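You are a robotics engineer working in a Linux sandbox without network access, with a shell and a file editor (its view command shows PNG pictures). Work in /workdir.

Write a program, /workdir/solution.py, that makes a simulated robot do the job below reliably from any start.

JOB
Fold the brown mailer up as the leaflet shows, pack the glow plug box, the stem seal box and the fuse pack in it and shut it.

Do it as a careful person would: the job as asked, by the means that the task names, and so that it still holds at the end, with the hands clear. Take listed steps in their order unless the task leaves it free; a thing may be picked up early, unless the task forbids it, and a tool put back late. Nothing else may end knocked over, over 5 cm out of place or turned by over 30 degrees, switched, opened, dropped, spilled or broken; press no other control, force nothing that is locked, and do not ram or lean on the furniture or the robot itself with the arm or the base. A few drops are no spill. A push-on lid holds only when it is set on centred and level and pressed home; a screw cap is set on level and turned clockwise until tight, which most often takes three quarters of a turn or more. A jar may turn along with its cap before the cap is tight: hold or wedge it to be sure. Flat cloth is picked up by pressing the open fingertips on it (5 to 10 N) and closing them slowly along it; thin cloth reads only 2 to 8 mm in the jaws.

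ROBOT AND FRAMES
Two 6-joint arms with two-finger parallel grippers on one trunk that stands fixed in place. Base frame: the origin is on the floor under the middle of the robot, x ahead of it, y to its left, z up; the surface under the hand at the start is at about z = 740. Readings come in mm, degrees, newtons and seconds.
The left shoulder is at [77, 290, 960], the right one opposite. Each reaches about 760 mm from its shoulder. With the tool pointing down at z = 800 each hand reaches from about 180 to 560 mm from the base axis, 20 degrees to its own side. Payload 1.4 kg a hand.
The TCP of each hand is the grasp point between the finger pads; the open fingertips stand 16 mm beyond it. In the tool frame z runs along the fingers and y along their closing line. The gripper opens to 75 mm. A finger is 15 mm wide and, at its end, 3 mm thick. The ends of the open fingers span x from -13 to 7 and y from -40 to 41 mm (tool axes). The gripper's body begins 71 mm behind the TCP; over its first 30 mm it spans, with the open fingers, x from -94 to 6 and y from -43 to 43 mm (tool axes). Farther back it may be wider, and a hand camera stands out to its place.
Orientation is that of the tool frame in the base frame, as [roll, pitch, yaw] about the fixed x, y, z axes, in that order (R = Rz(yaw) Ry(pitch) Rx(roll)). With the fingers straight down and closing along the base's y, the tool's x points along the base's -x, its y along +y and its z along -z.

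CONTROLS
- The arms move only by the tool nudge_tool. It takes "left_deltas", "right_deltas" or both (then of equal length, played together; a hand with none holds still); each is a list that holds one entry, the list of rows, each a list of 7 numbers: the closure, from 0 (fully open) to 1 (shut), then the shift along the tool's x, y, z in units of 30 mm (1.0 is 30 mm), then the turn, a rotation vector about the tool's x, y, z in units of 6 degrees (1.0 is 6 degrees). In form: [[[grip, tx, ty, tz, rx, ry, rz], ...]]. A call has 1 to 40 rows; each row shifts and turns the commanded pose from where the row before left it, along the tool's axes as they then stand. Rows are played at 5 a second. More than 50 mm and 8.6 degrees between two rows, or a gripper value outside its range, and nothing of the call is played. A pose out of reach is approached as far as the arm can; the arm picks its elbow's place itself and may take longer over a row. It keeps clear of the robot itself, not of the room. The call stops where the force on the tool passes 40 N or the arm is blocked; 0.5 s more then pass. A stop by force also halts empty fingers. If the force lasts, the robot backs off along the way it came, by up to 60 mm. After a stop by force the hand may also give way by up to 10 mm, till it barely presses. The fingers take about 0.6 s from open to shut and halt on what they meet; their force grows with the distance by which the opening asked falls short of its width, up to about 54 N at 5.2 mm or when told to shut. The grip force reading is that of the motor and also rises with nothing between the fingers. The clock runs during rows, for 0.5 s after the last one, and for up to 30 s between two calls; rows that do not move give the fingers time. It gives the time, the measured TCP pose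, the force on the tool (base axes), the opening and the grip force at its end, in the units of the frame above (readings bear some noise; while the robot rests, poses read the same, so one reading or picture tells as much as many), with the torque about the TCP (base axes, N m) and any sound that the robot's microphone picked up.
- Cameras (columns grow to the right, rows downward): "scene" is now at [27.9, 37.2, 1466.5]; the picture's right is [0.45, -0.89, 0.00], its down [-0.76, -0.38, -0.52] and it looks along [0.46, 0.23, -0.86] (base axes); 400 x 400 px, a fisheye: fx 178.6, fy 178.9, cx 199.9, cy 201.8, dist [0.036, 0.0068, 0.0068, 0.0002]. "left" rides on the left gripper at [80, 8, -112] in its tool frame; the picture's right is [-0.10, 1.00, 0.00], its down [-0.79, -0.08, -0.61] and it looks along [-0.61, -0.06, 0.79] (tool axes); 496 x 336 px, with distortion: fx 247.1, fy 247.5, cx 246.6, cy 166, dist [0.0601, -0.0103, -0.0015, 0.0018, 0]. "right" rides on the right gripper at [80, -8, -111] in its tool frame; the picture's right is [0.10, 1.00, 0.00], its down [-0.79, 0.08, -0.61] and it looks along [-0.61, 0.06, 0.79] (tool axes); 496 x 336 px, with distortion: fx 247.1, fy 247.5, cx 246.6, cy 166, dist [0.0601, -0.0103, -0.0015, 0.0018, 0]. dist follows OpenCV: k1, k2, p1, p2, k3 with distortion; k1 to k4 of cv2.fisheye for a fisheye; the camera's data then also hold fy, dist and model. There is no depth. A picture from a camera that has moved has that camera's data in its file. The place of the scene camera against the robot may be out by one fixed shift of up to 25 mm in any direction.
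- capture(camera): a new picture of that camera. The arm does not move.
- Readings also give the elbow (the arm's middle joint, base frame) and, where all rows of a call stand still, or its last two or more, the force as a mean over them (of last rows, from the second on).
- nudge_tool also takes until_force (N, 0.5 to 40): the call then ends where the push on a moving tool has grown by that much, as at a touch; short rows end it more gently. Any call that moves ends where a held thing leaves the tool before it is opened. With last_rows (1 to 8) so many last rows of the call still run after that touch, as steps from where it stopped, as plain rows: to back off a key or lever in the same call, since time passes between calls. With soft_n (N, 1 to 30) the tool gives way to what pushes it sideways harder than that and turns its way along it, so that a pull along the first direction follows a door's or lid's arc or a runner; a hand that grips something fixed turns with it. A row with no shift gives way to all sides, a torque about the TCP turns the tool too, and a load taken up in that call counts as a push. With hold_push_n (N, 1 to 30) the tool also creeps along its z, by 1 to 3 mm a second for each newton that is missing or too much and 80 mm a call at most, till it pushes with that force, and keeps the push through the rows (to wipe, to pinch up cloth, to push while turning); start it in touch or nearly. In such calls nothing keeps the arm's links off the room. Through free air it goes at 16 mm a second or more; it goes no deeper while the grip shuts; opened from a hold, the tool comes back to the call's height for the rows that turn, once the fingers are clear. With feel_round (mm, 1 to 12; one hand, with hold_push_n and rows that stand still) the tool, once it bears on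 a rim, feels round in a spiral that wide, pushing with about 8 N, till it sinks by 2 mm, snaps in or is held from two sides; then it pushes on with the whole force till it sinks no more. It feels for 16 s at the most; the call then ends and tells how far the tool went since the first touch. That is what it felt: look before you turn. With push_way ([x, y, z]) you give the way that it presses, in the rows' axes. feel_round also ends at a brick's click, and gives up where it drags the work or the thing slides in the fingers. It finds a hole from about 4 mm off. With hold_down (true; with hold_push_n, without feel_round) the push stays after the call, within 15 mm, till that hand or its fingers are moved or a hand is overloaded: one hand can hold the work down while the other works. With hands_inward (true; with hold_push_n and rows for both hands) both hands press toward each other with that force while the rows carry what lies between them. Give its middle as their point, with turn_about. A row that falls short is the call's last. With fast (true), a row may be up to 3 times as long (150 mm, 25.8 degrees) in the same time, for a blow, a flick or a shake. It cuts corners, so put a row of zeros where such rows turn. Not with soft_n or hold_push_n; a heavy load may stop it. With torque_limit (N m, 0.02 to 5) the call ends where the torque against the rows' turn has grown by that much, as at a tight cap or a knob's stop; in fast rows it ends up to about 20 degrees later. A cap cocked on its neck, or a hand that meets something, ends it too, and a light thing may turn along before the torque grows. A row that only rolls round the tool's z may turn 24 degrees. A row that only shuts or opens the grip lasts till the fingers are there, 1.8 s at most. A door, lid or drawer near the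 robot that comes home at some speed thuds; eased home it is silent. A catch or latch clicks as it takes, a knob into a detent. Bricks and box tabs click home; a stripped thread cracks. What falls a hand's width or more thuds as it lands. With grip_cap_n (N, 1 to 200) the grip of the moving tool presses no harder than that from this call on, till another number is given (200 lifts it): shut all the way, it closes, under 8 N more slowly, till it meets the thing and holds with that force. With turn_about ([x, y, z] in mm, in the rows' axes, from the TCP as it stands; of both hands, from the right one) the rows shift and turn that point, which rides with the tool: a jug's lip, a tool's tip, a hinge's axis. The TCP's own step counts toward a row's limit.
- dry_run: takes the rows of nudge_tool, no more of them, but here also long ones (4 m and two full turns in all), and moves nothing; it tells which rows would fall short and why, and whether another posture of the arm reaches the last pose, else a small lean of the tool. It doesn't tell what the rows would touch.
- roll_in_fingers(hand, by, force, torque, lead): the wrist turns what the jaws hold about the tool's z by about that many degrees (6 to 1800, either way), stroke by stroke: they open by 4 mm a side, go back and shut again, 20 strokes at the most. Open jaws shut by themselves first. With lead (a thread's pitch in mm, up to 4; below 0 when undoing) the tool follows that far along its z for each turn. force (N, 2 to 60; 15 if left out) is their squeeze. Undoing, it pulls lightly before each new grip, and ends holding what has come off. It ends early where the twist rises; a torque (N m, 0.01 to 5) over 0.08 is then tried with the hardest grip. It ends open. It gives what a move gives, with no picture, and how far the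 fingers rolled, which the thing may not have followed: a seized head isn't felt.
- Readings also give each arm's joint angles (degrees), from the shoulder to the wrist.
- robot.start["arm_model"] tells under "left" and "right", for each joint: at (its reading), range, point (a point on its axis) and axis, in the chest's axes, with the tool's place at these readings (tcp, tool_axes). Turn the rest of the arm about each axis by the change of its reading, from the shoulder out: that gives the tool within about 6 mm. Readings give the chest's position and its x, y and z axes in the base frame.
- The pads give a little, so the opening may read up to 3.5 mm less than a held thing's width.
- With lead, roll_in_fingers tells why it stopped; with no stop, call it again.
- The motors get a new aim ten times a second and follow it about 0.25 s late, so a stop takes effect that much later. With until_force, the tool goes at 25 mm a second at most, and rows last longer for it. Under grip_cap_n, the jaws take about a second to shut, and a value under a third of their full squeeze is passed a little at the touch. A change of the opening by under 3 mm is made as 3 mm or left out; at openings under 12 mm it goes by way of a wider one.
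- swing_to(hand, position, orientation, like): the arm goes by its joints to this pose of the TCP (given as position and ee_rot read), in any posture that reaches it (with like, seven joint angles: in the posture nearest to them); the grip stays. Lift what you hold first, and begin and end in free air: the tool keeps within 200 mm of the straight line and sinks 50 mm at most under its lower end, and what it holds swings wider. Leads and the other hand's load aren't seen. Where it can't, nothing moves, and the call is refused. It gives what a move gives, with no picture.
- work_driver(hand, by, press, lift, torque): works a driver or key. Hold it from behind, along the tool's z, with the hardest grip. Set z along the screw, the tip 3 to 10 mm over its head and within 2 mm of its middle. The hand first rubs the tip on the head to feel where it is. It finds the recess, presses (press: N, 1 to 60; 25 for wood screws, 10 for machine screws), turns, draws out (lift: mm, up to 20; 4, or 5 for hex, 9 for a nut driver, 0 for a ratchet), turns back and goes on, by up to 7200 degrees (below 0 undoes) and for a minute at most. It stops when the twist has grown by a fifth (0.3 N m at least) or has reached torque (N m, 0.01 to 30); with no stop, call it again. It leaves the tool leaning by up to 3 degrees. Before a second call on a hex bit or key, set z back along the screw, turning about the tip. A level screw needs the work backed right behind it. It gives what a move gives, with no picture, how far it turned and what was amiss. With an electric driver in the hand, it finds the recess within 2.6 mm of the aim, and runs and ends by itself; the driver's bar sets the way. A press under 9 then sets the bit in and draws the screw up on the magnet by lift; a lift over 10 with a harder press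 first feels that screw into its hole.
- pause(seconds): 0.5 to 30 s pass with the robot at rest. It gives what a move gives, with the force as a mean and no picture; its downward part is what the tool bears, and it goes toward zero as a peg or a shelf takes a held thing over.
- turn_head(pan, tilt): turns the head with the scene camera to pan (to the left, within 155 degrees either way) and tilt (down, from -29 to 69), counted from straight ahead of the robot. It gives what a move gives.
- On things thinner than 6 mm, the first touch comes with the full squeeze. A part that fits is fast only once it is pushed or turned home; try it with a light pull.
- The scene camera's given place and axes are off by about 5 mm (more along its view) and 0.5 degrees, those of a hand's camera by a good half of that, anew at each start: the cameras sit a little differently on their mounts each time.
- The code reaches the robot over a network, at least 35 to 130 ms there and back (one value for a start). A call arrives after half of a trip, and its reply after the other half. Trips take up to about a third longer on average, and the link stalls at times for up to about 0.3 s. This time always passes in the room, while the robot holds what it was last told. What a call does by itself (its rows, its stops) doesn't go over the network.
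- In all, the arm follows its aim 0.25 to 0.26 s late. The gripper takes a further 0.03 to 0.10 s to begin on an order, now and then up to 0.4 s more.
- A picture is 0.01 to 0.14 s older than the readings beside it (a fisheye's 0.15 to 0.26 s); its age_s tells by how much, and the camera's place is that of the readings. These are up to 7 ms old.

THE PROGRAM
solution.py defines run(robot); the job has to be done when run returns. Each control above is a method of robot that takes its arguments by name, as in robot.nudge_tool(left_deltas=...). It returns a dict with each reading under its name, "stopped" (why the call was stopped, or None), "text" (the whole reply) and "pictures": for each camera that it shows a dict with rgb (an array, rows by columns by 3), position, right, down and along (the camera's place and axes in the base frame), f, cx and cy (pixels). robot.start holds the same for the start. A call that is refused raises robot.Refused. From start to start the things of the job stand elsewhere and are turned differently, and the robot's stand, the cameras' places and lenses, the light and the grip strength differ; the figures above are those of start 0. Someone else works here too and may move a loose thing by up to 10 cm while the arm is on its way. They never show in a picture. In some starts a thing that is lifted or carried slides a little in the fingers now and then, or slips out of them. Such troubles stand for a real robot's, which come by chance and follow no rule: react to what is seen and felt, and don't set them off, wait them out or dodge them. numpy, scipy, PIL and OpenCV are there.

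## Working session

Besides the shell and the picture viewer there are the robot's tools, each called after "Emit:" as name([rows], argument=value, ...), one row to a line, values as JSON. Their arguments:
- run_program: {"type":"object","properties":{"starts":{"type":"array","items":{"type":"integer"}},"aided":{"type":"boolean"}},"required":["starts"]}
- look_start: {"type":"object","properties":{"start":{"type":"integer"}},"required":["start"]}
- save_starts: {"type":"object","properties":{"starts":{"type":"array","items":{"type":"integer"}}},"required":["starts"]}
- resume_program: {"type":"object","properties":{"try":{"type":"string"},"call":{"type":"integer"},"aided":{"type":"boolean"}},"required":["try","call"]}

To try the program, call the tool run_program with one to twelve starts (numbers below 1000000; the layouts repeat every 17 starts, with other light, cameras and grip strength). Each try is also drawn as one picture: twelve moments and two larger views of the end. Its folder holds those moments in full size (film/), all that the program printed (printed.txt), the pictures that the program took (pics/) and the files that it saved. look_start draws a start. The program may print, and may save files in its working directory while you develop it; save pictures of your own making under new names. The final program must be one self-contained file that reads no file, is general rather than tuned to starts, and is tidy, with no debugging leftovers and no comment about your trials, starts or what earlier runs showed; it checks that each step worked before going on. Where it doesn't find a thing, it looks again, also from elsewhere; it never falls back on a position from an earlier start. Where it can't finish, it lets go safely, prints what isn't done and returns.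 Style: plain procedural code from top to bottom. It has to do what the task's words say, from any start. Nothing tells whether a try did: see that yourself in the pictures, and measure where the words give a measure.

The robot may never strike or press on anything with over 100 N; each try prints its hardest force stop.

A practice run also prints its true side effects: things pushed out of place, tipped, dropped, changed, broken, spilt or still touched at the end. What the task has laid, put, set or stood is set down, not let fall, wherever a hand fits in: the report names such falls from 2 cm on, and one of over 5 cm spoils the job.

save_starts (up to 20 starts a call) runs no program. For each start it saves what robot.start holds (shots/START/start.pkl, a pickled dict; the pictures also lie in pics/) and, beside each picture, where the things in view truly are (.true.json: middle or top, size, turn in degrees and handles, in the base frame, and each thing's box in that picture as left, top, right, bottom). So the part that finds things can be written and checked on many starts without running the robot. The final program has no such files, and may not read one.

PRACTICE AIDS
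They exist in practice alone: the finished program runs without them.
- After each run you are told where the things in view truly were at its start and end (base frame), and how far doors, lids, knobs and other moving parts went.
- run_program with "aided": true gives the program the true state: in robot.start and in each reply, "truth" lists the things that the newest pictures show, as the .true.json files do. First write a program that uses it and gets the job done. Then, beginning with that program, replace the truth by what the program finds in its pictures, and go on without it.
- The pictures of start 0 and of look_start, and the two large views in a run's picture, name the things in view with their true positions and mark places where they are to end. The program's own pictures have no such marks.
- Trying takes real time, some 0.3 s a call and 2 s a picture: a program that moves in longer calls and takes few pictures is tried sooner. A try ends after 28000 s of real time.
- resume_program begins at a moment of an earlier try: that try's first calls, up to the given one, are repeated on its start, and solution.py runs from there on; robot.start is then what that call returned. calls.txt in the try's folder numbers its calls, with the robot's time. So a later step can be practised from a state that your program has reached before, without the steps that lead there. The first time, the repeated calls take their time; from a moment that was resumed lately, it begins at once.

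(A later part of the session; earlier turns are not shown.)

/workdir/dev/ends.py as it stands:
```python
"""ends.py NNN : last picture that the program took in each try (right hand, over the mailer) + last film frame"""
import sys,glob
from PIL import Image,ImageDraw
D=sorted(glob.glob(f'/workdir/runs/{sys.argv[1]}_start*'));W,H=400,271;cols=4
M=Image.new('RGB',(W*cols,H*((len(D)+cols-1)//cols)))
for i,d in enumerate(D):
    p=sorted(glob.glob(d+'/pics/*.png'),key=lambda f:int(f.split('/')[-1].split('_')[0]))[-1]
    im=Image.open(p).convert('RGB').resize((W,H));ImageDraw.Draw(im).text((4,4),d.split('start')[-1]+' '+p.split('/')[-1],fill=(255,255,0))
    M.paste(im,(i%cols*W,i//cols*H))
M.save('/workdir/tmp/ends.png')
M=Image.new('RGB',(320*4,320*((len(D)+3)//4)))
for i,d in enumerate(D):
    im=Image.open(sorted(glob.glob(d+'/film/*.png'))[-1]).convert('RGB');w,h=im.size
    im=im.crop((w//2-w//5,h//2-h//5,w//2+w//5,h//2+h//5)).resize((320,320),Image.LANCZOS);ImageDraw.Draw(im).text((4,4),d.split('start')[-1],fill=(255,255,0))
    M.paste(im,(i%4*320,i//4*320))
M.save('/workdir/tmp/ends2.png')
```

Emit:
run_program(starts=[935016,952016,952000,952001,952003,952005,952007,952009,952010,952012,952013,952015], aided=false)

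```text
start 935016: the program ran to its end; ended at 1130 s after 609 calls; force stops 0; side effects: none; picture: runs/086_start935016/film.png
truly, at the start (base frame, mm): brown mailer middle [353.0, 68.0, 741.0], turned -115.0 degrees; glow plug box middle [404.0, 443.0, 748.0], turned -127.0 degrees; brown mailer inside top [356.0, 66.0, 743.0], turned -115.0 degrees; stem seal box middle [391.0, -429.0, 748.0], turned -172.0 degrees; fuse pack middle [419.0, -292.0, 748.0], turned 106.0 degrees; brown mailer front wall middle [265.0, 110.0, 741.0], turned to 0.0 degrees (shut 90.0, open 0.0); brown mailer left front ear middle [320.0, 225.0, 741.0], turned to -0.0 degrees (shut 90.0, open 0.0); brown mailer left outer wall middle [413.0, 194.0, 741.0], turned to 0.0 degrees (shut 90.0, open 0.0); brown mailer back wall middle [441.0, 25.0, 741.0], turned to -0.0 degrees (shut 90.0, open 0.0); brown mailer right front ear middle [211.0, -6.0, 741.0], turned to -0.0 degrees (shut 90.0, open 0.0); brown mailer left wall top middle [430.0, 230.0, 741.0], turned to 0.0 degrees (shut 90.0, open 0.0); brown mailer right outer wall middle [293.0, -59.0, 741.0], turned to 0.0 degrees (shut 90.0, open 0.0); brown mailer left back ear middle [495.0, 141.0, 741.0], turned to 0.0 degrees (shut 90.0, open 0.0); brown mailer left inner wall middle [447.0, 266.0, 741.0], turned to 0.0 degrees (shut 90.0, open 0.0); brown mailer right wall top middle [275.0, -95.0, 741.0], turned to 0.0 degrees (shut 90.0, open 0.0); brown mailer right back ear middle [385.0, -89.0, 741.0], turned to 0.0 degrees (shut 90.0, open 0.0)
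truly, at the end (base frame, mm): brown mailer middle [422.0, 7.0, 741.0], turned -92.0 degrees; glow plug box middle [423.0, 0.0, 768.0], turned 87.0 degrees; stem seal box middle [420.0, 34.0, 751.0], turned 179.0 degrees; fuse pack middle [419.0, -29.0, 751.0], turned 178.0 degrees
truly, parts that move: brown mailer front wall turns from 90 (shut) to 0 (open) degrees: 0 at the start, -0.3 to 123.9 on the way, 89.3 at the end; brown mailer left front ear turns from 90 (shut) to 0 (open) degrees: -0 at the start, -0 to 165.8 on the way, 89.6 at the end; brown mailer left outer wall turns from 90 (shut) to 0 (open) degrees: 0 at the start, -1.6 to 90.3 on the way, 89.6 at the end; brown mailer back wall turns from 90 (shut) to 0 (open) degrees: -0 at the start, -0.2 to 133.3 on the way, 90.7 at the end; brown mailer right front ear turns from 90 (shut) to 0 (open) degrees: -0 at the start, -3.9 to 165 on the way, 89.5 at the end; brown mailer left wall top turns from 90 (shut) to 0 (open) degrees: 0 at the start, -0.1 to 99.5 on the way, 91.3 at the end; brown mailer right outer wall turns from 90 (shut) to 0 (open) degrees: 0 at the start, 0 to 90.4 on the way, 89.6 at the end; brown mailer left back ear turns from 90 (shut) to 0 (open) degrees: 0 at the start, -0.3 to 163.2 on the way, 89.6 at the end
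The mailer is folded, packed and shut.

start 952016: the program ran to its end; ended at 1109 s after 589 calls; force stops 0; side effects: none; picture: runs/086_start952016/film.png
truly, at the start (base frame, mm): brown mailer middle [353.0, 68.0, 741.0], turned -115.0 degrees; glow plug box middle [404.0, 443.0, 748.0], turned -127.0 degrees; brown mailer inside top [356.0, 66.0, 743.0], turned -115.0 degrees; stem seal box middle [391.0, -429.0, 748.0], turned -172.0 degrees; fuse pack middle [419.0, -292.0, 748.0], turned 106.0 degrees; brown mailer front wall middle [265.0, 110.0, 741.0], turned to 0.0 degrees (shut 90.0, open 0.0); brown mailer right front ear middle [211.0, -6.0, 741.0], turned to -0.0 degrees (shut 90.0, open 0.0); brown mailer right inner wall middle [259.0, -130.0, 741.0], turned to 0.0 degrees (shut 90.0, open 0.0); brown mailer right wall top middle [275.0, -95.0, 741.0], turned to 0.0 degrees (shut 90.0, open 0.0); brown mailer right outer wall middle [293.0, -59.0, 741.0], turned to 0.0 degrees (shut 90.0, open 0.0); brown mailer right back ear middle [385.0, -89.0, 741.0], turned to 0.0 degrees (shut 90.0, open 0.0); brown mailer left front ear middle [320.0, 225.0, 741.0], turned to -0.0 degrees (shut 90.0, open 0.0); brown mailer back wall middle [441.0, 25.0, 741.0], turned to -0.0 degrees (shut 90.0, open 0.0); brown mailer left outer wall middle [413.0, 194.0, 741.0], turned to 0.0 degrees (shut 90.0, open 0.0); brown mailer right lid wing middle [477.0, -124.0, 741.0], turned to 0.0 degrees (shut 90.0, open 0.0); brown mailer left wall top middle [430.0, 230.0, 741.0], turned to 0.0 degrees (shut 90.0, open 0.0)
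truly, at the end (base frame, mm): brown mailer middle [418.0, 5.0, 741.0], turned -91.0 degrees; glow plug box middle [420.0, -1.0, 768.0], turned 88.0 degrees; stem seal box middle [414.0, 33.0, 751.0], turned 179.0 degrees; fuse pack middle [414.0, -31.0, 751.0], turned 179.0 degrees
truly, parts that move: brown mailer front wall turns from 90 (shut) to 0 (open) degrees: 0 at the start, -0.1 to 124.7 on the way, 89.3 at the end; brown mailer right front ear turns from 90 (shut) to 0 (open) degrees: -0 at the start, -4.2 to 165.2 on the way, 89.5 at the end; brown mailer right inner wall turns from 90 (shut) to 0 (open) degrees: 0 at the start, 0 to 111.7 on the way, 88.9 at the end; brown mailer right wall top turns from 90 (shut) to 0 (open) degrees: 0 at the start, -0.1 to 99.8 on the way, 90.5 at the end; brown mailer right outer wall turns from 90 (shut) to 0 (open) degrees: 0 at the start, 0 to 90.4 on the way, 89.6 at the end; brown mailer right back ear turns from 90 (shut) to 0 (open) degrees: 0 at the start, 0 to 172 on the way, 89.6 at the end; brown mailer left front ear turns from 90 (shut) to 0 (open) degrees: -0 at the start, -0 to 166 on the way, 89.5 at the end; brown mailer back wall turns from 90 (shut) to 0 (open) degrees: -0 at the start, -0.1 to 133.3 on the way, 90.7 at the end
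The mailer is folded, packed and shut.

start 952000: the program ran to its end; ended at 1141 s after 606 calls; force stops 0; side effects: none; picture: runs/086_start952000/film.png
truly, at the start (base frame, mm): brown mailer middle [425.0, 25.0, 741.0], turned -102.0 degrees; glow plug box middle [462.0, 378.0, 748.0], turned -87.0 degrees; brown mailer inside top [428.0, 24.0, 743.0], turned -102.0 degrees; stem seal box middle [365.0, -343.0, 748.0], turned 170.0 degrees; fuse pack middle [514.0, -360.0, 748.0], turned 35.0 degrees; brown mailer right inner wall middle [380.0, -190.0, 741.0], turned to 0.0 degrees (shut 90.0, open 0.0); brown mailer right wall top middle [388.0, -151.0, 741.0], turned to 0.0 degrees (shut 90.0, open 0.0); brown mailer left front ear middle [356.0, 170.0, 741.0], turned to -0.0 degrees (shut 90.0, open 0.0); brown mailer front wall middle [329.0, 45.0, 741.0], turned to 0.0 degrees (shut 90.0, open 0.0); brown mailer right outer wall middle [396.0, -112.0, 741.0], turned to 0.0 degrees (shut 90.0, open 0.0); brown mailer right front ear middle [304.0, -80.0, 741.0], turned to -0.0 degrees (shut 90.0, open 0.0); brown mailer left outer wall middle [453.0, 162.0, 741.0], turned to 0.0 degrees (shut 90.0, open 0.0); brown mailer right back ear middle [493.0, -120.0, 741.0], turned to 0.0 degrees (shut 90.0, open 0.0); brown mailer left wall top middle [461.0, 201.0, 741.0], turned to 0.0 degrees (shut 90.0, open 0.0); brown mailer left inner wall middle [469.0, 239.0, 741.0], turned to 0.0 degrees (shut 90.0, open 0.0); brown mailer left back ear middle [545.0, 130.0, 741.0], turned to 0.0 degrees (shut 90.0, open 0.0)
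truly, at the end (base frame, mm): brown mailer middle [418.0, 10.0, 741.0], turned -92.0 degrees; glow plug box middle [423.0, 4.0, 768.0], turned 87.0 degrees; stem seal box middle [418.0, 37.0, 751.0], turned 178.0 degrees; fuse pack middle [416.0, -27.0, 751.0], turned -1.0 degrees; brown mailer left wall top middle [422.0, 110.0, 814.0], turned to 91.4 degrees (shut 90.0, open 0.0)
truly, parts that move: brown mailer right inner wall turns from 90 (shut) to 0 (open) degrees: 0 at the start, 0 to 111.6 on the way, 88.4 at the end; brown mailer right wall top turns from 90 (shut) to 0 (open) degrees: 0 at the start, -0.1 to 99.4 on the way, 91.1 at the end; brown mailer left front ear turns from 90 (shut) to 0 (open) degrees: -0 at the start, -0 to 164.6 on the way, 89.5 at the end; brown mailer front wall turns from 90 (shut) to 0 (open) degrees: 0 at the start, -0.2 to 125.2 on the way, 89.4 at the end; brown mailer right outer wall turns from 90 (shut) to 0 (open) degrees: 0 at the start, 0 to 90.4 on the way, 89.6 at the end; brown mailer right front ear turns from 90 (shut) to 0 (open) degrees: -0 at the start, -3.8 to 164.8 on the way, 89.5 at the end; brown mailer left outer wall turns from 90 (shut) to 0 (open) degrees: 0 at the start, -1.4 to 90.3 on the way, 89.6 at the end; brown mailer right back ear turns from 90 (shut) to 0 (open) degrees: 0 at the start, 0 to 172 on the way, 89.6 at the end
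The mailer is folded, packed and shut.

start 952001: the program ran to its end; ended at 1309 s after 732 calls; force stops 0; side effects: none; picture: runs/086_start952001/film.png
truly, at the start (base frame, mm): brown mailer middle [351.0, 146.0, 741.0], turned -94.0 degrees; glow plug box middle [550.0, 468.0, 748.0], turned 105.0 degrees; brown mailer inside top [355.0, 146.0, 743.0], turned -94.0 degrees; stem seal box middle [529.0, -115.0, 748.0], turned 175.0 degrees; fuse pack middle [372.0, -223.0, 748.0], turned -124.0 degrees; brown mailer right inner wall middle [335.0, -72.0, 741.0], turned to 0.0 degrees (shut 90.0, open 0.0); brown mailer left outer wall middle [362.0, 286.0, 741.0], turned to 0.0 degrees (shut 90.0, open 0.0); brown mailer right wall top middle [338.0, -33.0, 741.0], turned to 0.0 degrees (shut 90.0, open 0.0); brown mailer left wall top middle [365.0, 325.0, 741.0], turned to 0.0 degrees (shut 90.0, open 0.0); brown mailer left front ear middle [264.0, 280.0, 741.0], turned to -0.0 degrees (shut 90.0, open 0.0); brown mailer left inner wall middle [367.0, 365.0, 741.0], turned to 0.0 degrees (shut 90.0, open 0.0); brown mailer right outer wall middle [341.0, 6.0, 741.0], turned to -0.0 degrees (shut 90.0, open 0.0); brown mailer left back ear middle [457.0, 266.0, 741.0], turned to 0.0 degrees (shut 90.0, open 0.0); brown mailer right front ear middle [246.0, 26.0, 741.0], turned to -0.0 degrees (shut 90.0, open 0.0); brown mailer front wall middle [254.0, 153.0, 741.0], turned to 0.0 degrees (shut 90.0, open 0.0); brown mailer right back ear middle [439.0, 12.0, 741.0], turned to 0.0 degrees (shut 90.0, open 0.0)
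truly, at the end (base frame, mm): brown mailer middle [422.0, 14.0, 741.0], turned -91.0 degrees; glow plug box middle [425.0, 7.0, 768.0], turned -93.0 degrees; stem seal box middle [423.0, 38.0, 751.0], turned 179.0 degrees; fuse pack middle [422.0, -25.0, 751.0], turned 179.0 degrees; brown mailer left wall top middle [424.0, 114.0, 815.0], turned to 88.3 degrees (shut 90.0, open 0.0)
truly, parts that move: brown mailer right inner wall turns from 90 (shut) to 0 (open) degrees: 0 at the start, 0 to 111.8 on the way, 88.6 at the end; brown mailer left outer wall turns from 90 (shut) to 0 (open) degrees: 0 at the start, -0.9 to 90.3 on the way, 89.6 at the end; brown mailer right wall top turns from 90 (shut) to 0 (open) degrees: 0 at the start, -0.1 to 99.5 on the way, 90.9 at the end; brown mailer left wall top turns from 90 (shut) to 0 (open) degrees: 0 at the start, -0.1 to 99.6 on the way, 88.3 at the end; brown mailer left front ear turns from 90 (shut) to 0 (open) degrees: -0 at the start, -0 to 166 on the way, 89.5 at the end; brown mailer left inner wall turns from 90 (shut) to 0 (open) degrees: 0 at the start, 0 to 111.6 on the way, 91.1 at the end; brown mailer right outer wall turns from 90 (shut) to 0 (open) degrees: -0 at the start, -5.9 to 90.4 on the way, 89.6 at the end; brown mailer left back ear turns from 90 (shut) to 0 (open) degrees: 0 at the start, -0.5 to 163.7 on the way, 89.6 at the end
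The mailer is folded, packed and shut.

start 952003: the program ran to its end; ended at 1376 s after 727 calls; force stops 0; side effects: none; picture: runs/086_start952003/film.png
truly, at the start (base frame, mm): brown mailer middle [396.0, 10.0, 741.0], turned 49.0 degrees; glow plug box middle [449.0, 433.0, 748.0], turned -152.0 degrees; brown mailer inside top [393.0, 13.0, 743.0], turned 49.0 degrees; stem seal box middle [400.0, -398.0, 748.0], turned -130.0 degrees; fuse pack middle [609.0, -204.0, 748.0], turned -109.0 degrees; brown mailer left wall top middle [279.0, -126.0, 741.0], turned to 0.0 degrees (shut 90.0, open 0.0); brown mailer left inner wall middle [253.0, -156.0, 741.0], turned to 0.0 degrees (shut 90.0, open 0.0); brown mailer left outer wall middle [305.0, -96.0, 741.0], turned to 0.0 degrees (shut 90.0, open 0.0); brown mailer left front ear middle [386.0, -149.0, 741.0], turned to -0.0 degrees (shut 90.0, open 0.0); brown mailer left back ear middle [240.0, -23.0, 741.0], turned to 0.0 degrees (shut 90.0, open 0.0); brown mailer right lid wing middle [327.0, 228.0, 741.0], turned to 0.0 degrees (shut 90.0, open 0.0); brown mailer front wall middle [470.0, -53.0, 741.0], turned to 0.0 degrees (shut 90.0, open 0.0); brown mailer tuck flap middle [178.0, 198.0, 741.0], turned to -0.0 degrees (shut 90.0, open 0.0); brown mailer back wall middle [322.0, 74.0, 741.0], turned to -0.0 degrees (shut 90.0, open 0.0); brown mailer left lid wing middle [171.0, 47.0, 741.0], turned to 0.0 degrees (shut 90.0, open 0.0); brown mailer lid middle [249.0, 137.0, 741.0], turned to -0.0 degrees (shut 90.0, open 0.0)
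truly, at the end (base frame, mm): brown mailer middle [418.0, 4.0, 741.0], turned -92.0 degrees; glow plug box middle [421.0, -1.0, 768.0], turned 86.0 degrees; stem seal box middle [417.0, 32.0, 751.0], turned 178.0 degrees; fuse pack middle [414.0, -33.0, 751.0], turned 178.0 degrees
truly, parts that move: brown mailer left wall top turns from 90 (shut) to 0 (open) degrees: 0 at the start, -0.2 to 99.7 on the way, 91.1 at the end; brown mailer left inner wall turns from 90 (shut) to 0 (open) degrees: 0 at the start, 0 to 109.6 on the way, 88.4 at the end; brown mailer left outer wall turns from 90 (shut) to 0 (open) degrees: 0 at the start, -1.3 to 90.3 on the way, 89.6 at the end; brown mailer left front ear turns from 90 (shut) to 0 (open) degrees: -0 at the start, -0 to 164.9 on the way, 89.6 at the end; brown mailer left back ear turns from 90 (shut) to 0 (open) degrees: 0 at the start, -0.5 to 162.9 on the way, 89.6 at the end; brown mailer right lid wing turns from 90 (shut) to 0 (open) degrees: 0 at the start, -1.2 to 172 on the way, 92.2 at the end; brown mailer front wall turns from 90 (shut) to 0 (open) degrees: 0 at the start, -0.2 to 125.8 on the way, 89.4 at the end; brown mailer tuck flap turns from 90 (shut) to 0 (open) degrees: -0 at the start, -0 to 115.1 on the way, 88.1 at the end
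The mailer is folded, packed and shut.

start 952005: the program ran to its end; ended at 1277 s after 676 calls; force stops 0; side effects: none; picture: runs/086_start952005/film.png
truly, at the start (base frame, mm): brown mailer middle [423.0, -171.0, 741.0], turned -32.0 degrees; glow plug box middle [373.0, 376.0, 748.0], turned 1.0 degrees; brown mailer inside top [425.0, -168.0, 743.0], turned -32.0 degrees; stem seal box middle [334.0, -398.0, 748.0], turned 159.0 degrees; fuse pack middle [448.0, -514.0, 748.0], turned 59.0 degrees; brown mailer left inner wall middle [237.0, -56.0, 741.0], turned to 0.0 degrees (shut 90.0, open 0.0); brown mailer left wall top middle [270.0, -77.0, 741.0], turned to 0.0 degrees (shut 90.0, open 0.0); brown mailer left back ear middle [366.0, -22.0, 741.0], turned to 0.0 degrees (shut 90.0, open 0.0); brown mailer left outer wall middle [304.0, -98.0, 741.0], turned to 0.0 degrees (shut 90.0, open 0.0); brown mailer left lid wing middle [424.0, 57.0, 741.0], turned to 0.0 degrees (shut 90.0, open 0.0); brown mailer left front ear middle [264.0, -186.0, 741.0], turned to -0.0 degrees (shut 90.0, open 0.0); brown mailer back wall middle [475.0, -88.0, 741.0], turned to -0.0 degrees (shut 90.0, open 0.0); brown mailer front wall middle [372.0, -254.0, 741.0], turned to 0.0 degrees (shut 90.0, open 0.0); brown mailer lid middle [526.0, -6.0, 741.0], turned to -0.0 degrees (shut 90.0, open 0.0); brown mailer right front ear middle [481.0, -321.0, 741.0], turned to -0.0 degrees (shut 90.0, open 0.0); brown mailer tuck flap middle [575.0, 73.0, 741.0], turned to -0.0 degrees (shut 90.0, open 0.0)
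truly, at the end (base frame, mm): brown mailer middle [421.0, 10.0, 741.0], turned -93.0 degrees; glow plug box middle [424.0, 3.0, 768.0], turned -94.0 degrees; stem seal box middle [417.0, 34.0, 751.0], turned 177.0 degrees; fuse pack middle [418.0, -27.0, 751.0], turned -3.0 degrees
truly, parts that move: brown mailer left inner wall turns from 90 (shut) to 0 (open) degrees: 0 at the start, 0 to 111.8 on the way, 88.3 at the end; brown mailer left wall top turns from 90 (shut) to 0 (open) degrees: 0 at the start, -0.1 to 99.6 on the way, 91.1 at the end; brown mailer left back ear turns from 90 (shut) to 0 (open) degrees: 0 at the start, -0.6 to 165.5 on the way, 89.6 at the end; brown mailer left outer wall turns from 90 (shut) to 0 (open) degrees: 0 at the start, -1.4 to 90.3 on the way, 89.6 at the end; brown mailer left lid wing turns from 90 (shut) to 0 (open) degrees: 0 at the start, -2.2 to 172 on the way, 96.3 at the end; brown mailer left front ear turns from 90 (shut) to 0 (open) degrees: -0 at the start, -0 to 164.5 on the way, 89.5 at the end; brown mailer back wall turns from 90 (shut) to 0 (open) degrees: -0 at the start, -0.2 to 134.1 on the way, 90.7 at the end; brown mailer front wall turns from 90 (shut) to 0 (open) degrees: 0 at the start, -0.1 to 124.9 on the way, 89.4 at the end
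The mailer is folded, packed and shut.

start 952007: the program ran to its end; ended at 1312 s after 694 calls; force stops 0; side effects: none; picture: runs/086_start952007/film.png
truly, at the start (base frame, mm): brown mailer middle [347.0, 171.0, 741.0], turned -99.0 degrees; glow plug box middle [288.0, 499.0, 748.0], turned -134.0 degrees; brown mailer inside top [351.0, 171.0, 743.0], turned -99.0 degrees; stem seal box middle [424.0, -156.0, 748.0], turned 95.0 degrees; fuse pack middle [237.0, -204.0, 748.0], turned -105.0 degrees; brown mailer right inner wall middle [311.0, -45.0, 741.0], turned to 0.0 degrees (shut 90.0, open 0.0); brown mailer right wall top middle [317.0, -6.0, 741.0], turned to 0.0 degrees (shut 90.0, open 0.0); brown mailer right outer wall middle [324.0, 33.0, 741.0], turned to -0.0 degrees (shut 90.0, open 0.0); brown mailer front wall middle [251.0, 187.0, 741.0], turned to 0.0 degrees (shut 90.0, open 0.0); brown mailer left front ear middle [273.0, 313.0, 741.0], turned to -0.0 degrees (shut 90.0, open 0.0); brown mailer left outer wall middle [370.0, 309.0, 741.0], turned to 0.0 degrees (shut 90.0, open 0.0); brown mailer right front ear middle [231.0, 61.0, 741.0], turned to -0.0 degrees (shut 90.0, open 0.0); brown mailer left wall top middle [377.0, 349.0, 741.0], turned to 0.0 degrees (shut 90.0, open 0.0); brown mailer right back ear middle [421.0, 29.0, 741.0], turned to 0.0 degrees (shut 90.0, open 0.0); brown mailer back wall middle [444.0, 155.0, 741.0], turned to -0.0 degrees (shut 90.0, open 0.0); brown mailer left back ear middle [463.0, 281.0, 741.0], turned to 0.0 degrees (shut 90.0, open 0.0)
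truly, at the end (base frame, mm): brown mailer middle [421.0, 14.0, 741.0], turned -90.0 degrees; glow plug box middle [424.0, 10.0, 768.0], turned 88.0 degrees; stem seal box middle [418.0, 40.0, 751.0], turned 0.0 degrees; fuse pack middle [420.0, -22.0, 751.0], turned 180.0 degrees; brown mailer left wall top middle [421.0, 114.0, 814.0], turned to 91.4 degrees (shut 90.0, open 0.0)
truly, parts that move: brown mailer right inner wall turns from 90 (shut) to 0 (open) degrees: 0 at the start, 0 to 112.2 on the way, 88.2 at the end; brown mailer right wall top turns from 90 (shut) to 0 (open) degrees: 0 at the start, -0.1 to 98.7 on the way, 91.2 at the end; brown mailer right outer wall turns from 90 (shut) to 0 (open) degrees: -0 at the start, -0 to 90.4 on the way, 89.6 at the end; brown mailer front wall turns from 90 (shut) to 0 (open) degrees: 0 at the start, -0.2 to 124.8 on the way, 89.4 at the end; brown mailer left front ear turns from 90 (shut) to 0 (open) degrees: -0 at the start, -0 to 164.7 on the way, 89.5 at the end; brown mailer left outer wall turns from 90 (shut) to 0 (open) degrees: 0 at the start, -1.1 to 90.3 on the way, 89.6 at the end; brown mailer right front ear turns from 90 (shut) to 0 (open) degrees: -0 at the start, -4 to 164.5 on the way, 89.5 at the end; brown mailer left wall top turns from 90 (shut) to 0 (open) degrees: 0 at the start, -0.3 to 99.7 on the way, 91.4 at the end
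The mailer is folded, packed and shut.

start 952009: the program ran to its end; ended at 1378 s after 771 calls; force stops 0; side effects: none; picture: runs/086_start952009/film.png
truly, at the start (base frame, mm): brown mailer middle [471.0, -20.0, 741.0], turned 29.0 degrees; glow plug box middle [562.0, 383.0, 748.0], turned 3.0 degrees; brown mailer inside top [469.0, -17.0, 743.0], turned 29.0 degrees; stem seal box middle [360.0, -342.0, 748.0], turned -126.0 degrees; fuse pack middle [682.0, -259.0, 748.0], turned 10.0 degrees; brown mailer left front ear middle [405.0, -166.0, 741.0], turned to -0.0 degrees (shut 90.0, open 0.0); brown mailer left lid wing middle [273.0, 93.0, 741.0], turned to 0.0 degrees (shut 90.0, open 0.0); brown mailer left wall top middle [313.0, -106.0, 741.0], turned to 0.0 degrees (shut 90.0, open 0.0); brown mailer left inner wall middle [279.0, -125.0, 741.0], turned to 0.0 degrees (shut 90.0, open 0.0); brown mailer left outer wall middle [348.0, -87.0, 741.0], turned to -0.0 degrees (shut 90.0, open 0.0); brown mailer left back ear middle [313.0, 3.0, 741.0], turned to 0.0 degrees (shut 90.0, open 0.0); brown mailer lid middle [378.0, 150.0, 741.0], turned to -0.0 degrees (shut 90.0, open 0.0); brown mailer front wall middle [518.0, -106.0, 741.0], turned to 0.0 degrees (shut 90.0, open 0.0); brown mailer tuck flap middle [333.0, 232.0, 741.0], turned to -0.0 degrees (shut 90.0, open 0.0); brown mailer back wall middle [424.0, 66.0, 741.0], turned to -0.0 degrees (shut 90.0, open 0.0); brown mailer right lid wing middle [482.0, 208.0, 741.0], turned to 0.0 degrees (shut 90.0, open 0.0)
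truly, at the end (base frame, mm): brown mailer middle [424.0, 12.0, 741.0], turned -92.0 degrees; glow plug box middle [427.0, 3.0, 768.0], turned -92.0 degrees; stem seal box middle [422.0, 38.0, 751.0], turned 178.0 degrees; fuse pack middle [419.0, -25.0, 751.0], turned -1.0 degrees; brown mailer left wall top middle [426.0, 112.0, 814.0], turned to 90.6 degrees (shut 90.0, open 0.0)
truly, parts that move: brown mailer left front ear turns from 90 (shut) to 0 (open) degrees: -0 at the start, -0 to 165.8 on the way, 89.5 at the end; brown mailer left lid wing turns from 90 (shut) to 0 (open) degrees: 0 at the start, -5.5 to 172 on the way, 91.7 at the end; brown mailer left wall top turns from 90 (shut) to 0 (open) degrees: 0 at the start, -0.1 to 99.7 on the way, 90.6 at the end; brown mailer left inner wall turns from 90 (shut) to 0 (open) degrees: 0 at the start, 0 to 109.5 on the way, 88.8 at the end; brown mailer left outer wall turns from 90 (shut) to 0 (open) degrees: -0 at the start, -0.7 to 90.3 on the way, 89.6 at the end; brown mailer left back ear turns from 90 (shut) to 0 (open) degrees: 0 at the start, -0.4 to 172 on the way, 89.6 at the end; brown mailer lid turns from 90 (shut) to 0 (open) degrees: -0 at the start, -4.3 to 91.5 on the way, 91.5 at the end; brown mailer front wall turns from 90 (shut) to 0 (open) degrees: 0 at the start, -0.3 to 124.8 on the way, 89.4 at the end
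The mailer is folded, packed and shut.

start 952010: the program ran to its end; ended at 1341 s after 702 calls; force stops 0; side effects: none; picture: runs/086_start952010/film.png
truly, at the start (base frame, mm): brown mailer middle [370.0, -74.0, 741.0], turned 48.0 degrees; glow plug box middle [315.0, 425.0, 748.0], turned 154.0 degrees; brown mailer inside top [367.0, -71.0, 743.0], turned 48.0 degrees; stem seal box middle [257.0, -389.0, 748.0], turned 24.0 degrees; fuse pack middle [392.0, -339.0, 748.0], turned -46.0 degrees; brown mailer left front ear middle [356.0, -234.0, 741.0], turned to -0.0 degrees (shut 90.0, open 0.0); brown mailer right back ear middle [384.0, 85.0, 741.0], turned to 0.0 degrees (shut 90.0, open 0.0); brown mailer right lid wing middle [306.0, 145.0, 741.0], turned to 0.0 degrees (shut 90.0, open 0.0); brown mailer left outer wall middle [276.0, -178.0, 741.0], turned to 0.0 degrees (shut 90.0, open 0.0); brown mailer left wall top middle [249.0, -208.0, 741.0], turned to 0.0 degrees (shut 90.0, open 0.0); brown mailer back wall middle [297.0, -8.0, 741.0], turned to -0.0 degrees (shut 90.0, open 0.0); brown mailer lid middle [226.0, 56.0, 741.0], turned to -0.0 degrees (shut 90.0, open 0.0); brown mailer left inner wall middle [223.0, -237.0, 741.0], turned to 0.0 degrees (shut 90.0, open 0.0); brown mailer front wall middle [442.0, -140.0, 741.0], turned to 0.0 degrees (shut 90.0, open 0.0); brown mailer right outer wall middle [464.0, 30.0, 741.0], turned to -0.0 degrees (shut 90.0, open 0.0); brown mailer right wall top middle [491.0, 59.0, 741.0], turned to 0.0 degrees (shut 90.0, open 0.0)
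truly, at the end (base frame, mm): brown mailer middle [425.0, 13.0, 741.0], turned -92.0 degrees; glow plug box middle [428.0, 0.0, 768.0], turned 86.0 degrees; stem seal box middle [424.0, 38.0, 751.0], turned -1.0 degrees; fuse pack middle [424.0, -24.0, 751.0], turned -3.0 degrees; brown mailer left wall top middle [429.0, 114.0, 815.0], turned to 89.6 degrees (shut 90.0, open 0.0)
truly, parts that move: brown mailer left front ear turns from 90 (shut) to 0 (open) degrees: -0 at the start, -0 to 164.1 on the way, 89.5 at the end; brown mailer right back ear turns from 90 (shut) to 0 (open) degrees: 0 at the start, 0 to 172 on the way, 89.6 at the end; brown mailer right lid wing turns from 90 (shut) to 0 (open) degrees: 0 at the start, -0.8 to 172 on the way, 91.6 at the end; brown mailer left outer wall turns from 90 (shut) to 0 (open) degrees: 0 at the start, -0.8 to 90.3 on the way, 89.6 at the end; brown mailer left wall top turns from 90 (shut) to 0 (open) degrees: 0 at the start, -0.1 to 99.6 on the way, 89.6 at the end; brown mailer back wall turns from 90 (shut) to 0 (open) degrees: -0 at the start, -0 to 133.6 on the way, 90.7 at the end; brown mailer lid turns from 90 (shut) to 0 (open) degrees: -0 at the start, -3.6 to 91.5 on the way, 91.5 at the end; brown mailer left inner wall turns from 90 (shut) to 0 (open) degrees: 0 at the start, 0 to 108.3 on the way, 89.8 at the end
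The mailer is folded, packed and shut.

start 952012: the program ran to its end; ended at 1303 s after 696 calls; force stops 0; side effects: none; picture: runs/086_start952012/film.png
truly, at the start (base frame, mm): brown mailer middle [419.0, 242.0, 741.0], turned -123.0 degrees; glow plug box middle [305.0, 460.0, 748.0], turned -52.0 degrees; brown mailer inside top [422.0, 240.0, 743.0], turned -123.0 degrees; stem seal box middle [427.0, -347.0, 748.0], turned 145.0 degrees; fuse pack middle [437.0, -41.0, 748.0], turned 5.0 degrees; brown mailer front wall middle [337.0, 296.0, 741.0], turned to 0.0 degrees (shut 90.0, open 0.0); brown mailer right front ear middle [268.0, 188.0, 741.0], turned to -0.0 degrees (shut 90.0, open 0.0); brown mailer right outer wall middle [343.0, 125.0, 741.0], turned to 0.0 degrees (shut 90.0, open 0.0); brown mailer left front ear middle [408.0, 402.0, 741.0], turned to -0.0 degrees (shut 90.0, open 0.0); brown mailer right wall top middle [321.0, 92.0, 741.0], turned to 0.0 degrees (shut 90.0, open 0.0); brown mailer right inner wall middle [299.0, 59.0, 741.0], turned to 0.0 degrees (shut 90.0, open 0.0); brown mailer left outer wall middle [495.0, 360.0, 741.0], turned to 0.0 degrees (shut 90.0, open 0.0); brown mailer back wall middle [501.0, 189.0, 741.0], turned to -0.0 degrees (shut 90.0, open 0.0); brown mailer right back ear middle [430.0, 83.0, 741.0], turned to 0.0 degrees (shut 90.0, open 0.0); brown mailer left wall top middle [517.0, 393.0, 741.0], turned to 0.0 degrees (shut 90.0, open 0.0); brown mailer left back ear middle [570.0, 296.0, 741.0], turned to 0.0 degrees (shut 90.0, open 0.0)
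truly, at the end (base frame, mm): brown mailer middle [422.0, 11.0, 741.0], turned -91.0 degrees; glow plug box middle [422.0, 2.0, 768.0], turned -93.0 degrees; stem seal box middle [420.0, 39.0, 751.0], turned 179.0 degrees; fuse pack middle [420.0, -25.0, 751.0], turned -1.0 degrees
truly, parts that move: brown mailer front wall turns from 90 (shut) to 0 (open) degrees: 0 at the start, 0 to 124.2 on the way, 89.4 at the end; brown mailer right front ear turns from 90 (shut) to 0 (open) degrees: -0 at the start, -4.1 to 166 on the way, 89.5 at the end; brown mailer right outer wall turns from 90 (shut) to 0 (open) degrees: 0 at the start, 0 to 90.4 on the way, 89.6 at the end; brown mailer left front ear turns from 90 (shut) to 0 (open) degrees: -0 at the start, -0 to 165.8 on the way, 89.5 at the end; brown mailer right wall top turns from 90 (shut) to 0 (open) degrees: 0 at the start, -0.3 to 99.5 on the way, 89.5 at the end; brown mailer right inner wall turns from 90 (shut) to 0 (open) degrees: 0 at the start, 0 to 112.1 on the way, 90 at the end; brown mailer left outer wall turns from 90 (shut) to 0 (open) degrees: 0 at the start, -1 to 90.3 on the way, 89.6 at the end; brown mailer back wall turns from 90 (shut) to 0 (open) degrees: -0 at the start, -0 to 133.5 on the way, 90.7 at the end
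The mailer is folded, packed and shut.

start 952013: the program ran to its end; ended at 1240 s after 665 calls; force stops 0; side effects: none; picture: runs/086_start952013/film.png
truly, at the start (base frame, mm): brown mailer middle [358.0, -139.0, 741.0], turned -117.0 degrees; glow plug box middle [262.0, 333.0, 748.0], turned 137.0 degrees; brown mailer inside top [361.0, -141.0, 743.0], turned -117.0 degrees; stem seal box middle [291.0, -458.0, 748.0], turned -82.0 degrees; fuse pack middle [513.0, -485.0, 748.0], turned -118.0 degrees; brown mailer front wall middle [271.0, -95.0, 741.0], turned to 0.0 degrees (shut 90.0, open 0.0); brown mailer left front ear middle [329.0, 18.0, 741.0], turned to -0.0 degrees (shut 90.0, open 0.0); brown mailer left outer wall middle [421.0, -14.0, 741.0], turned to 0.0 degrees (shut 90.0, open 0.0); brown mailer right wall top middle [277.0, -300.0, 741.0], turned to 0.0 degrees (shut 90.0, open 0.0); brown mailer right front ear middle [214.0, -210.0, 741.0], turned to -0.0 degrees (shut 90.0, open 0.0); brown mailer right outer wall middle [295.0, -264.0, 741.0], turned to 0.0 degrees (shut 90.0, open 0.0); brown mailer left wall top middle [439.0, 22.0, 741.0], turned to 0.0 degrees (shut 90.0, open 0.0); brown mailer right inner wall middle [260.0, -335.0, 741.0], turned to 0.0 degrees (shut 90.0, open 0.0); brown mailer left inner wall middle [456.0, 57.0, 741.0], turned to 0.0 degrees (shut 90.0, open 0.0); brown mailer right back ear middle [387.0, -297.0, 741.0], turned to 0.0 degrees (shut 90.0, open 0.0); brown mailer back wall middle [446.0, -183.0, 741.0], turned to -0.0 degrees (shut 90.0, open 0.0)
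truly, at the end (base frame, mm): brown mailer middle [421.0, 11.0, 741.0], turned -93.0 degrees; glow plug box middle [423.0, 3.0, 768.0], turned 86.0 degrees; stem seal box middle [420.0, 40.0, 751.0], turned -3.0 degrees; fuse pack middle [418.0, -24.0, 751.0], turned 178.0 degrees; brown mailer left wall top middle [425.0, 111.0, 814.0], turned to 91.0 degrees (shut 90.0, open 0.0)
truly, parts that move: brown mailer front wall turns from 90 (shut) to 0 (open) degrees: 0 at the start, -0.3 to 125.5 on the way, 89.4 at the end; brown mailer left front ear turns from 90 (shut) to 0 (open) degrees: -0 at the start, -0 to 164.8 on the way, 89.5 at the end; brown mailer left outer wall turns from 90 (shut) to 0 (open) degrees: 0 at the start, -0.9 to 90.3 on the way, 89.6 at the end; brown mailer right wall top turns from 90 (shut) to 0 (open) degrees: 0 at the start, -0.1 to 99.3 on the way, 89.4 at the end; brown mailer right front ear turns from 90 (shut) to 0 (open) degrees: -0 at the start, -3.8 to 165.2 on the way, 89.5 at the end; brown mailer right outer wall turns from 90 (shut) to 0 (open) degrees: 0 at the start, 0 to 90.4 on the way, 89.6 at the end; brown mailer left wall top turns from 90 (shut) to 0 (open) degrees: 0 at the start, -0.1 to 99.3 on the way, 91 at the end; brown mailer right inner wall turns from 90 (shut) to 0 (open) degrees: 0 at the start, 0 to 112.6 on the way, 90.1 at the end
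The mailer is folded, packed and shut.

start 952015: the program ran to its end; ended at 1270 s after 672 calls; force stops 0; side effects: none; picture: runs/086_start952015/film.png
truly, at the start (base frame, mm): brown mailer middle [337.0, 103.0, 741.0], turned -85.0 degrees; glow plug box middle [438.0, 470.0, 748.0], turned -118.0 degrees; brown mailer inside top [341.0, 103.0, 743.0], turned -85.0 degrees; stem seal box middle [356.0, -239.0, 748.0], turned -144.0 degrees; fuse pack middle [495.0, -126.0, 748.0], turned -36.0 degrees; brown mailer right front ear middle [252.0, -32.0, 741.0], turned to -0.0 degrees (shut 90.0, open 0.0); brown mailer left outer wall middle [326.0, 242.0, 741.0], turned to 0.0 degrees (shut 90.0, open 0.0); brown mailer right outer wall middle [349.0, -37.0, 741.0], turned to -0.0 degrees (shut 90.0, open 0.0); brown mailer right wall top middle [352.0, -76.0, 741.0], turned to 0.0 degrees (shut 90.0, open 0.0); brown mailer left back ear middle [423.0, 238.0, 741.0], turned to 0.0 degrees (shut 90.0, open 0.0); brown mailer left wall top middle [322.0, 282.0, 741.0], turned to 0.0 degrees (shut 90.0, open 0.0); brown mailer right inner wall middle [356.0, -116.0, 741.0], turned to 0.0 degrees (shut 90.0, open 0.0); brown mailer left front ear middle [230.0, 222.0, 741.0], turned to -0.0 degrees (shut 90.0, open 0.0); brown mailer back wall middle [435.0, 111.0, 741.0], turned to -0.0 degrees (shut 90.0, open 0.0); brown mailer left inner wall middle [319.0, 321.0, 741.0], turned to 0.0 degrees (shut 90.0, open 0.0); brown mailer front wall middle [240.0, 95.0, 741.0], turned to 0.0 degrees (shut 90.0, open 0.0)
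truly, at the end (base frame, mm): brown mailer middle [420.0, 14.0, 741.0], turned -92.0 degrees; glow plug box middle [424.0, 6.0, 768.0], turned 87.0 degrees; stem seal box middle [420.0, 37.0, 751.0], turned 179.0 degrees; fuse pack middle [418.0, -25.0, 751.0], turned -2.0 degrees; brown mailer left wall top middle [423.0, 114.0, 814.0], turned to 92.0 degrees (shut 90.0, open 0.0)
truly, parts that move: brown mailer right front ear turns from 90 (shut) to 0 (open) degrees: -0 at the start, -3.4 to 164 on the way, 89.6 at the end; brown mailer left outer wall turns from 90 (shut) to 0 (open) degrees: 0 at the start, -0.9 to 90.3 on the way, 89.6 at the end; brown mailer right outer wall turns from 90 (shut) to 0 (open) degrees: -0 at the start, -0 to 90.4 on the way, 89.6 at the end; brown mailer right wall top turns from 90 (shut) to 0 (open) degrees: 0 at the start, 0 to 90.5 on the way, 88.6 at the end; brown mailer left back ear turns from 90 (shut) to 0 (open) degrees: 0 at the start, -0.9 to 162.9 on the way, 89.6 at the end; brown mailer left wall top turns from 90 (shut) to 0 (open) degrees: 0 at the start, -0.1 to 99.7 on the way, 92 at the end; brown mailer right inner wall turns from 90 (shut) to 0 (open) degrees: 0 at the start, 0 to 112.2 on the way, 90.8 at the end; brown mailer left front ear turns from 90 (shut) to 0 (open) degrees: -0 at the start, -0 to 165 on the way, 89.6 at the end
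The mailer is folded, packed and shut.
```

```bash
cd /workdir && python3 dev/ends.py 086; cmp solution.py runs/086_start952015/solution.py && echo "same as tested"; grep -n "open(\|pickle\|glob\|import " solution.py; grep -n -i "start [0-9]\|trial\|layout\|debug" solution.py | head; for r in runs/086_*; do echo -n "$(basename $r | sed 's/.*start//'):$(ls $r/pics/*_scene.png | wc -l) "; done
```

```text
same as tested
7:import re
8:from contextlib import suppress
9:from functools import lru_cache
11:import cv2
12:import numpy as np
13:from scipy.ndimage import minimum_filter
14:from scipy.spatial import cKDTree
935016:46 952000:46 952001:56 952003:56 952005:50 952007:54 952009:63 952010:58 952012:52 952013:51 952015:50 952016:45 
```

View /workdir/tmp/ends2.png

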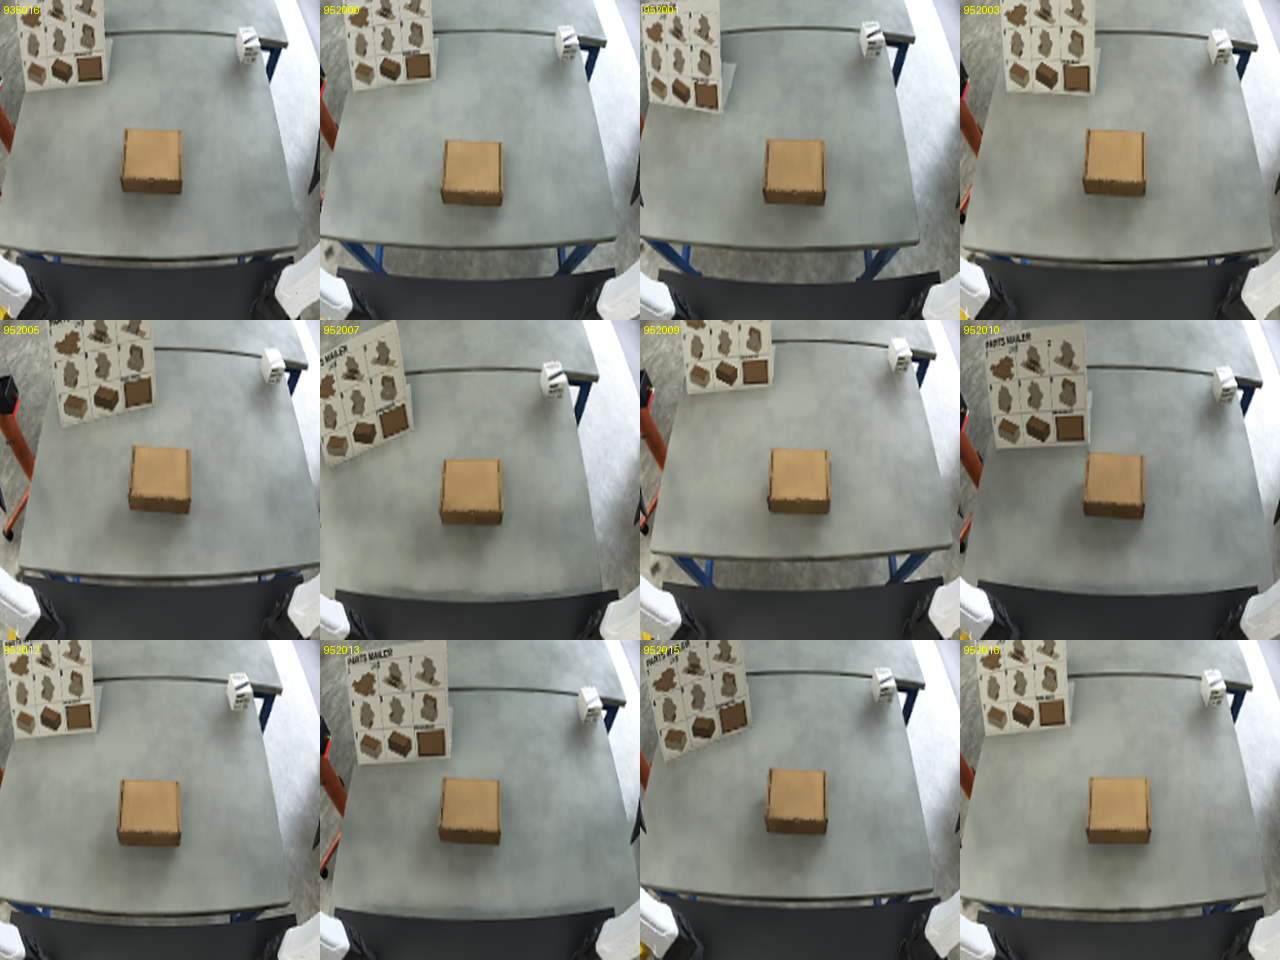

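View /workdir/tmp/ends.png

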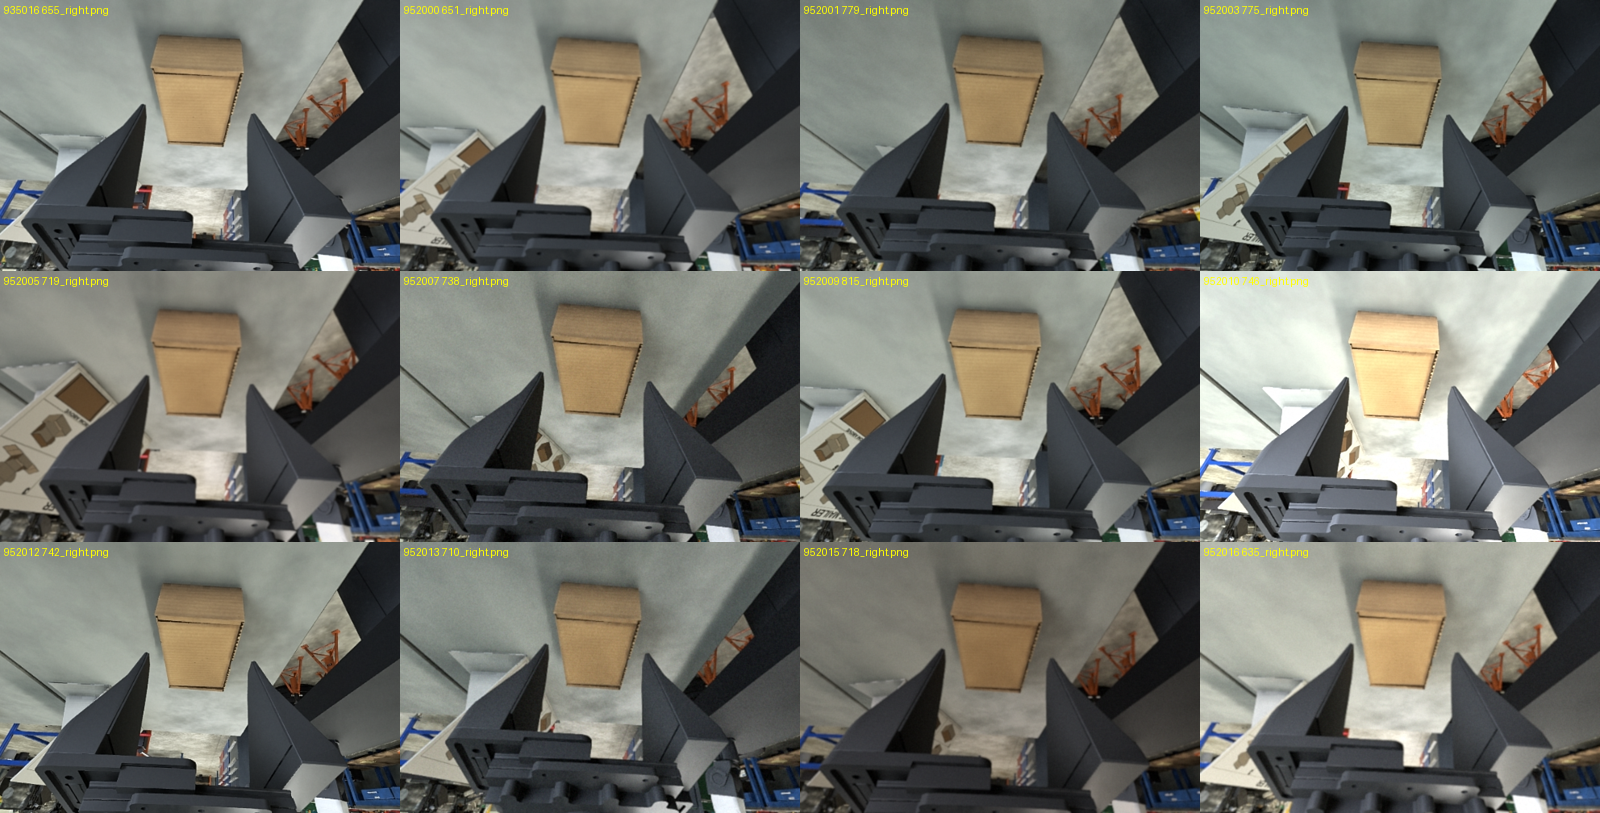

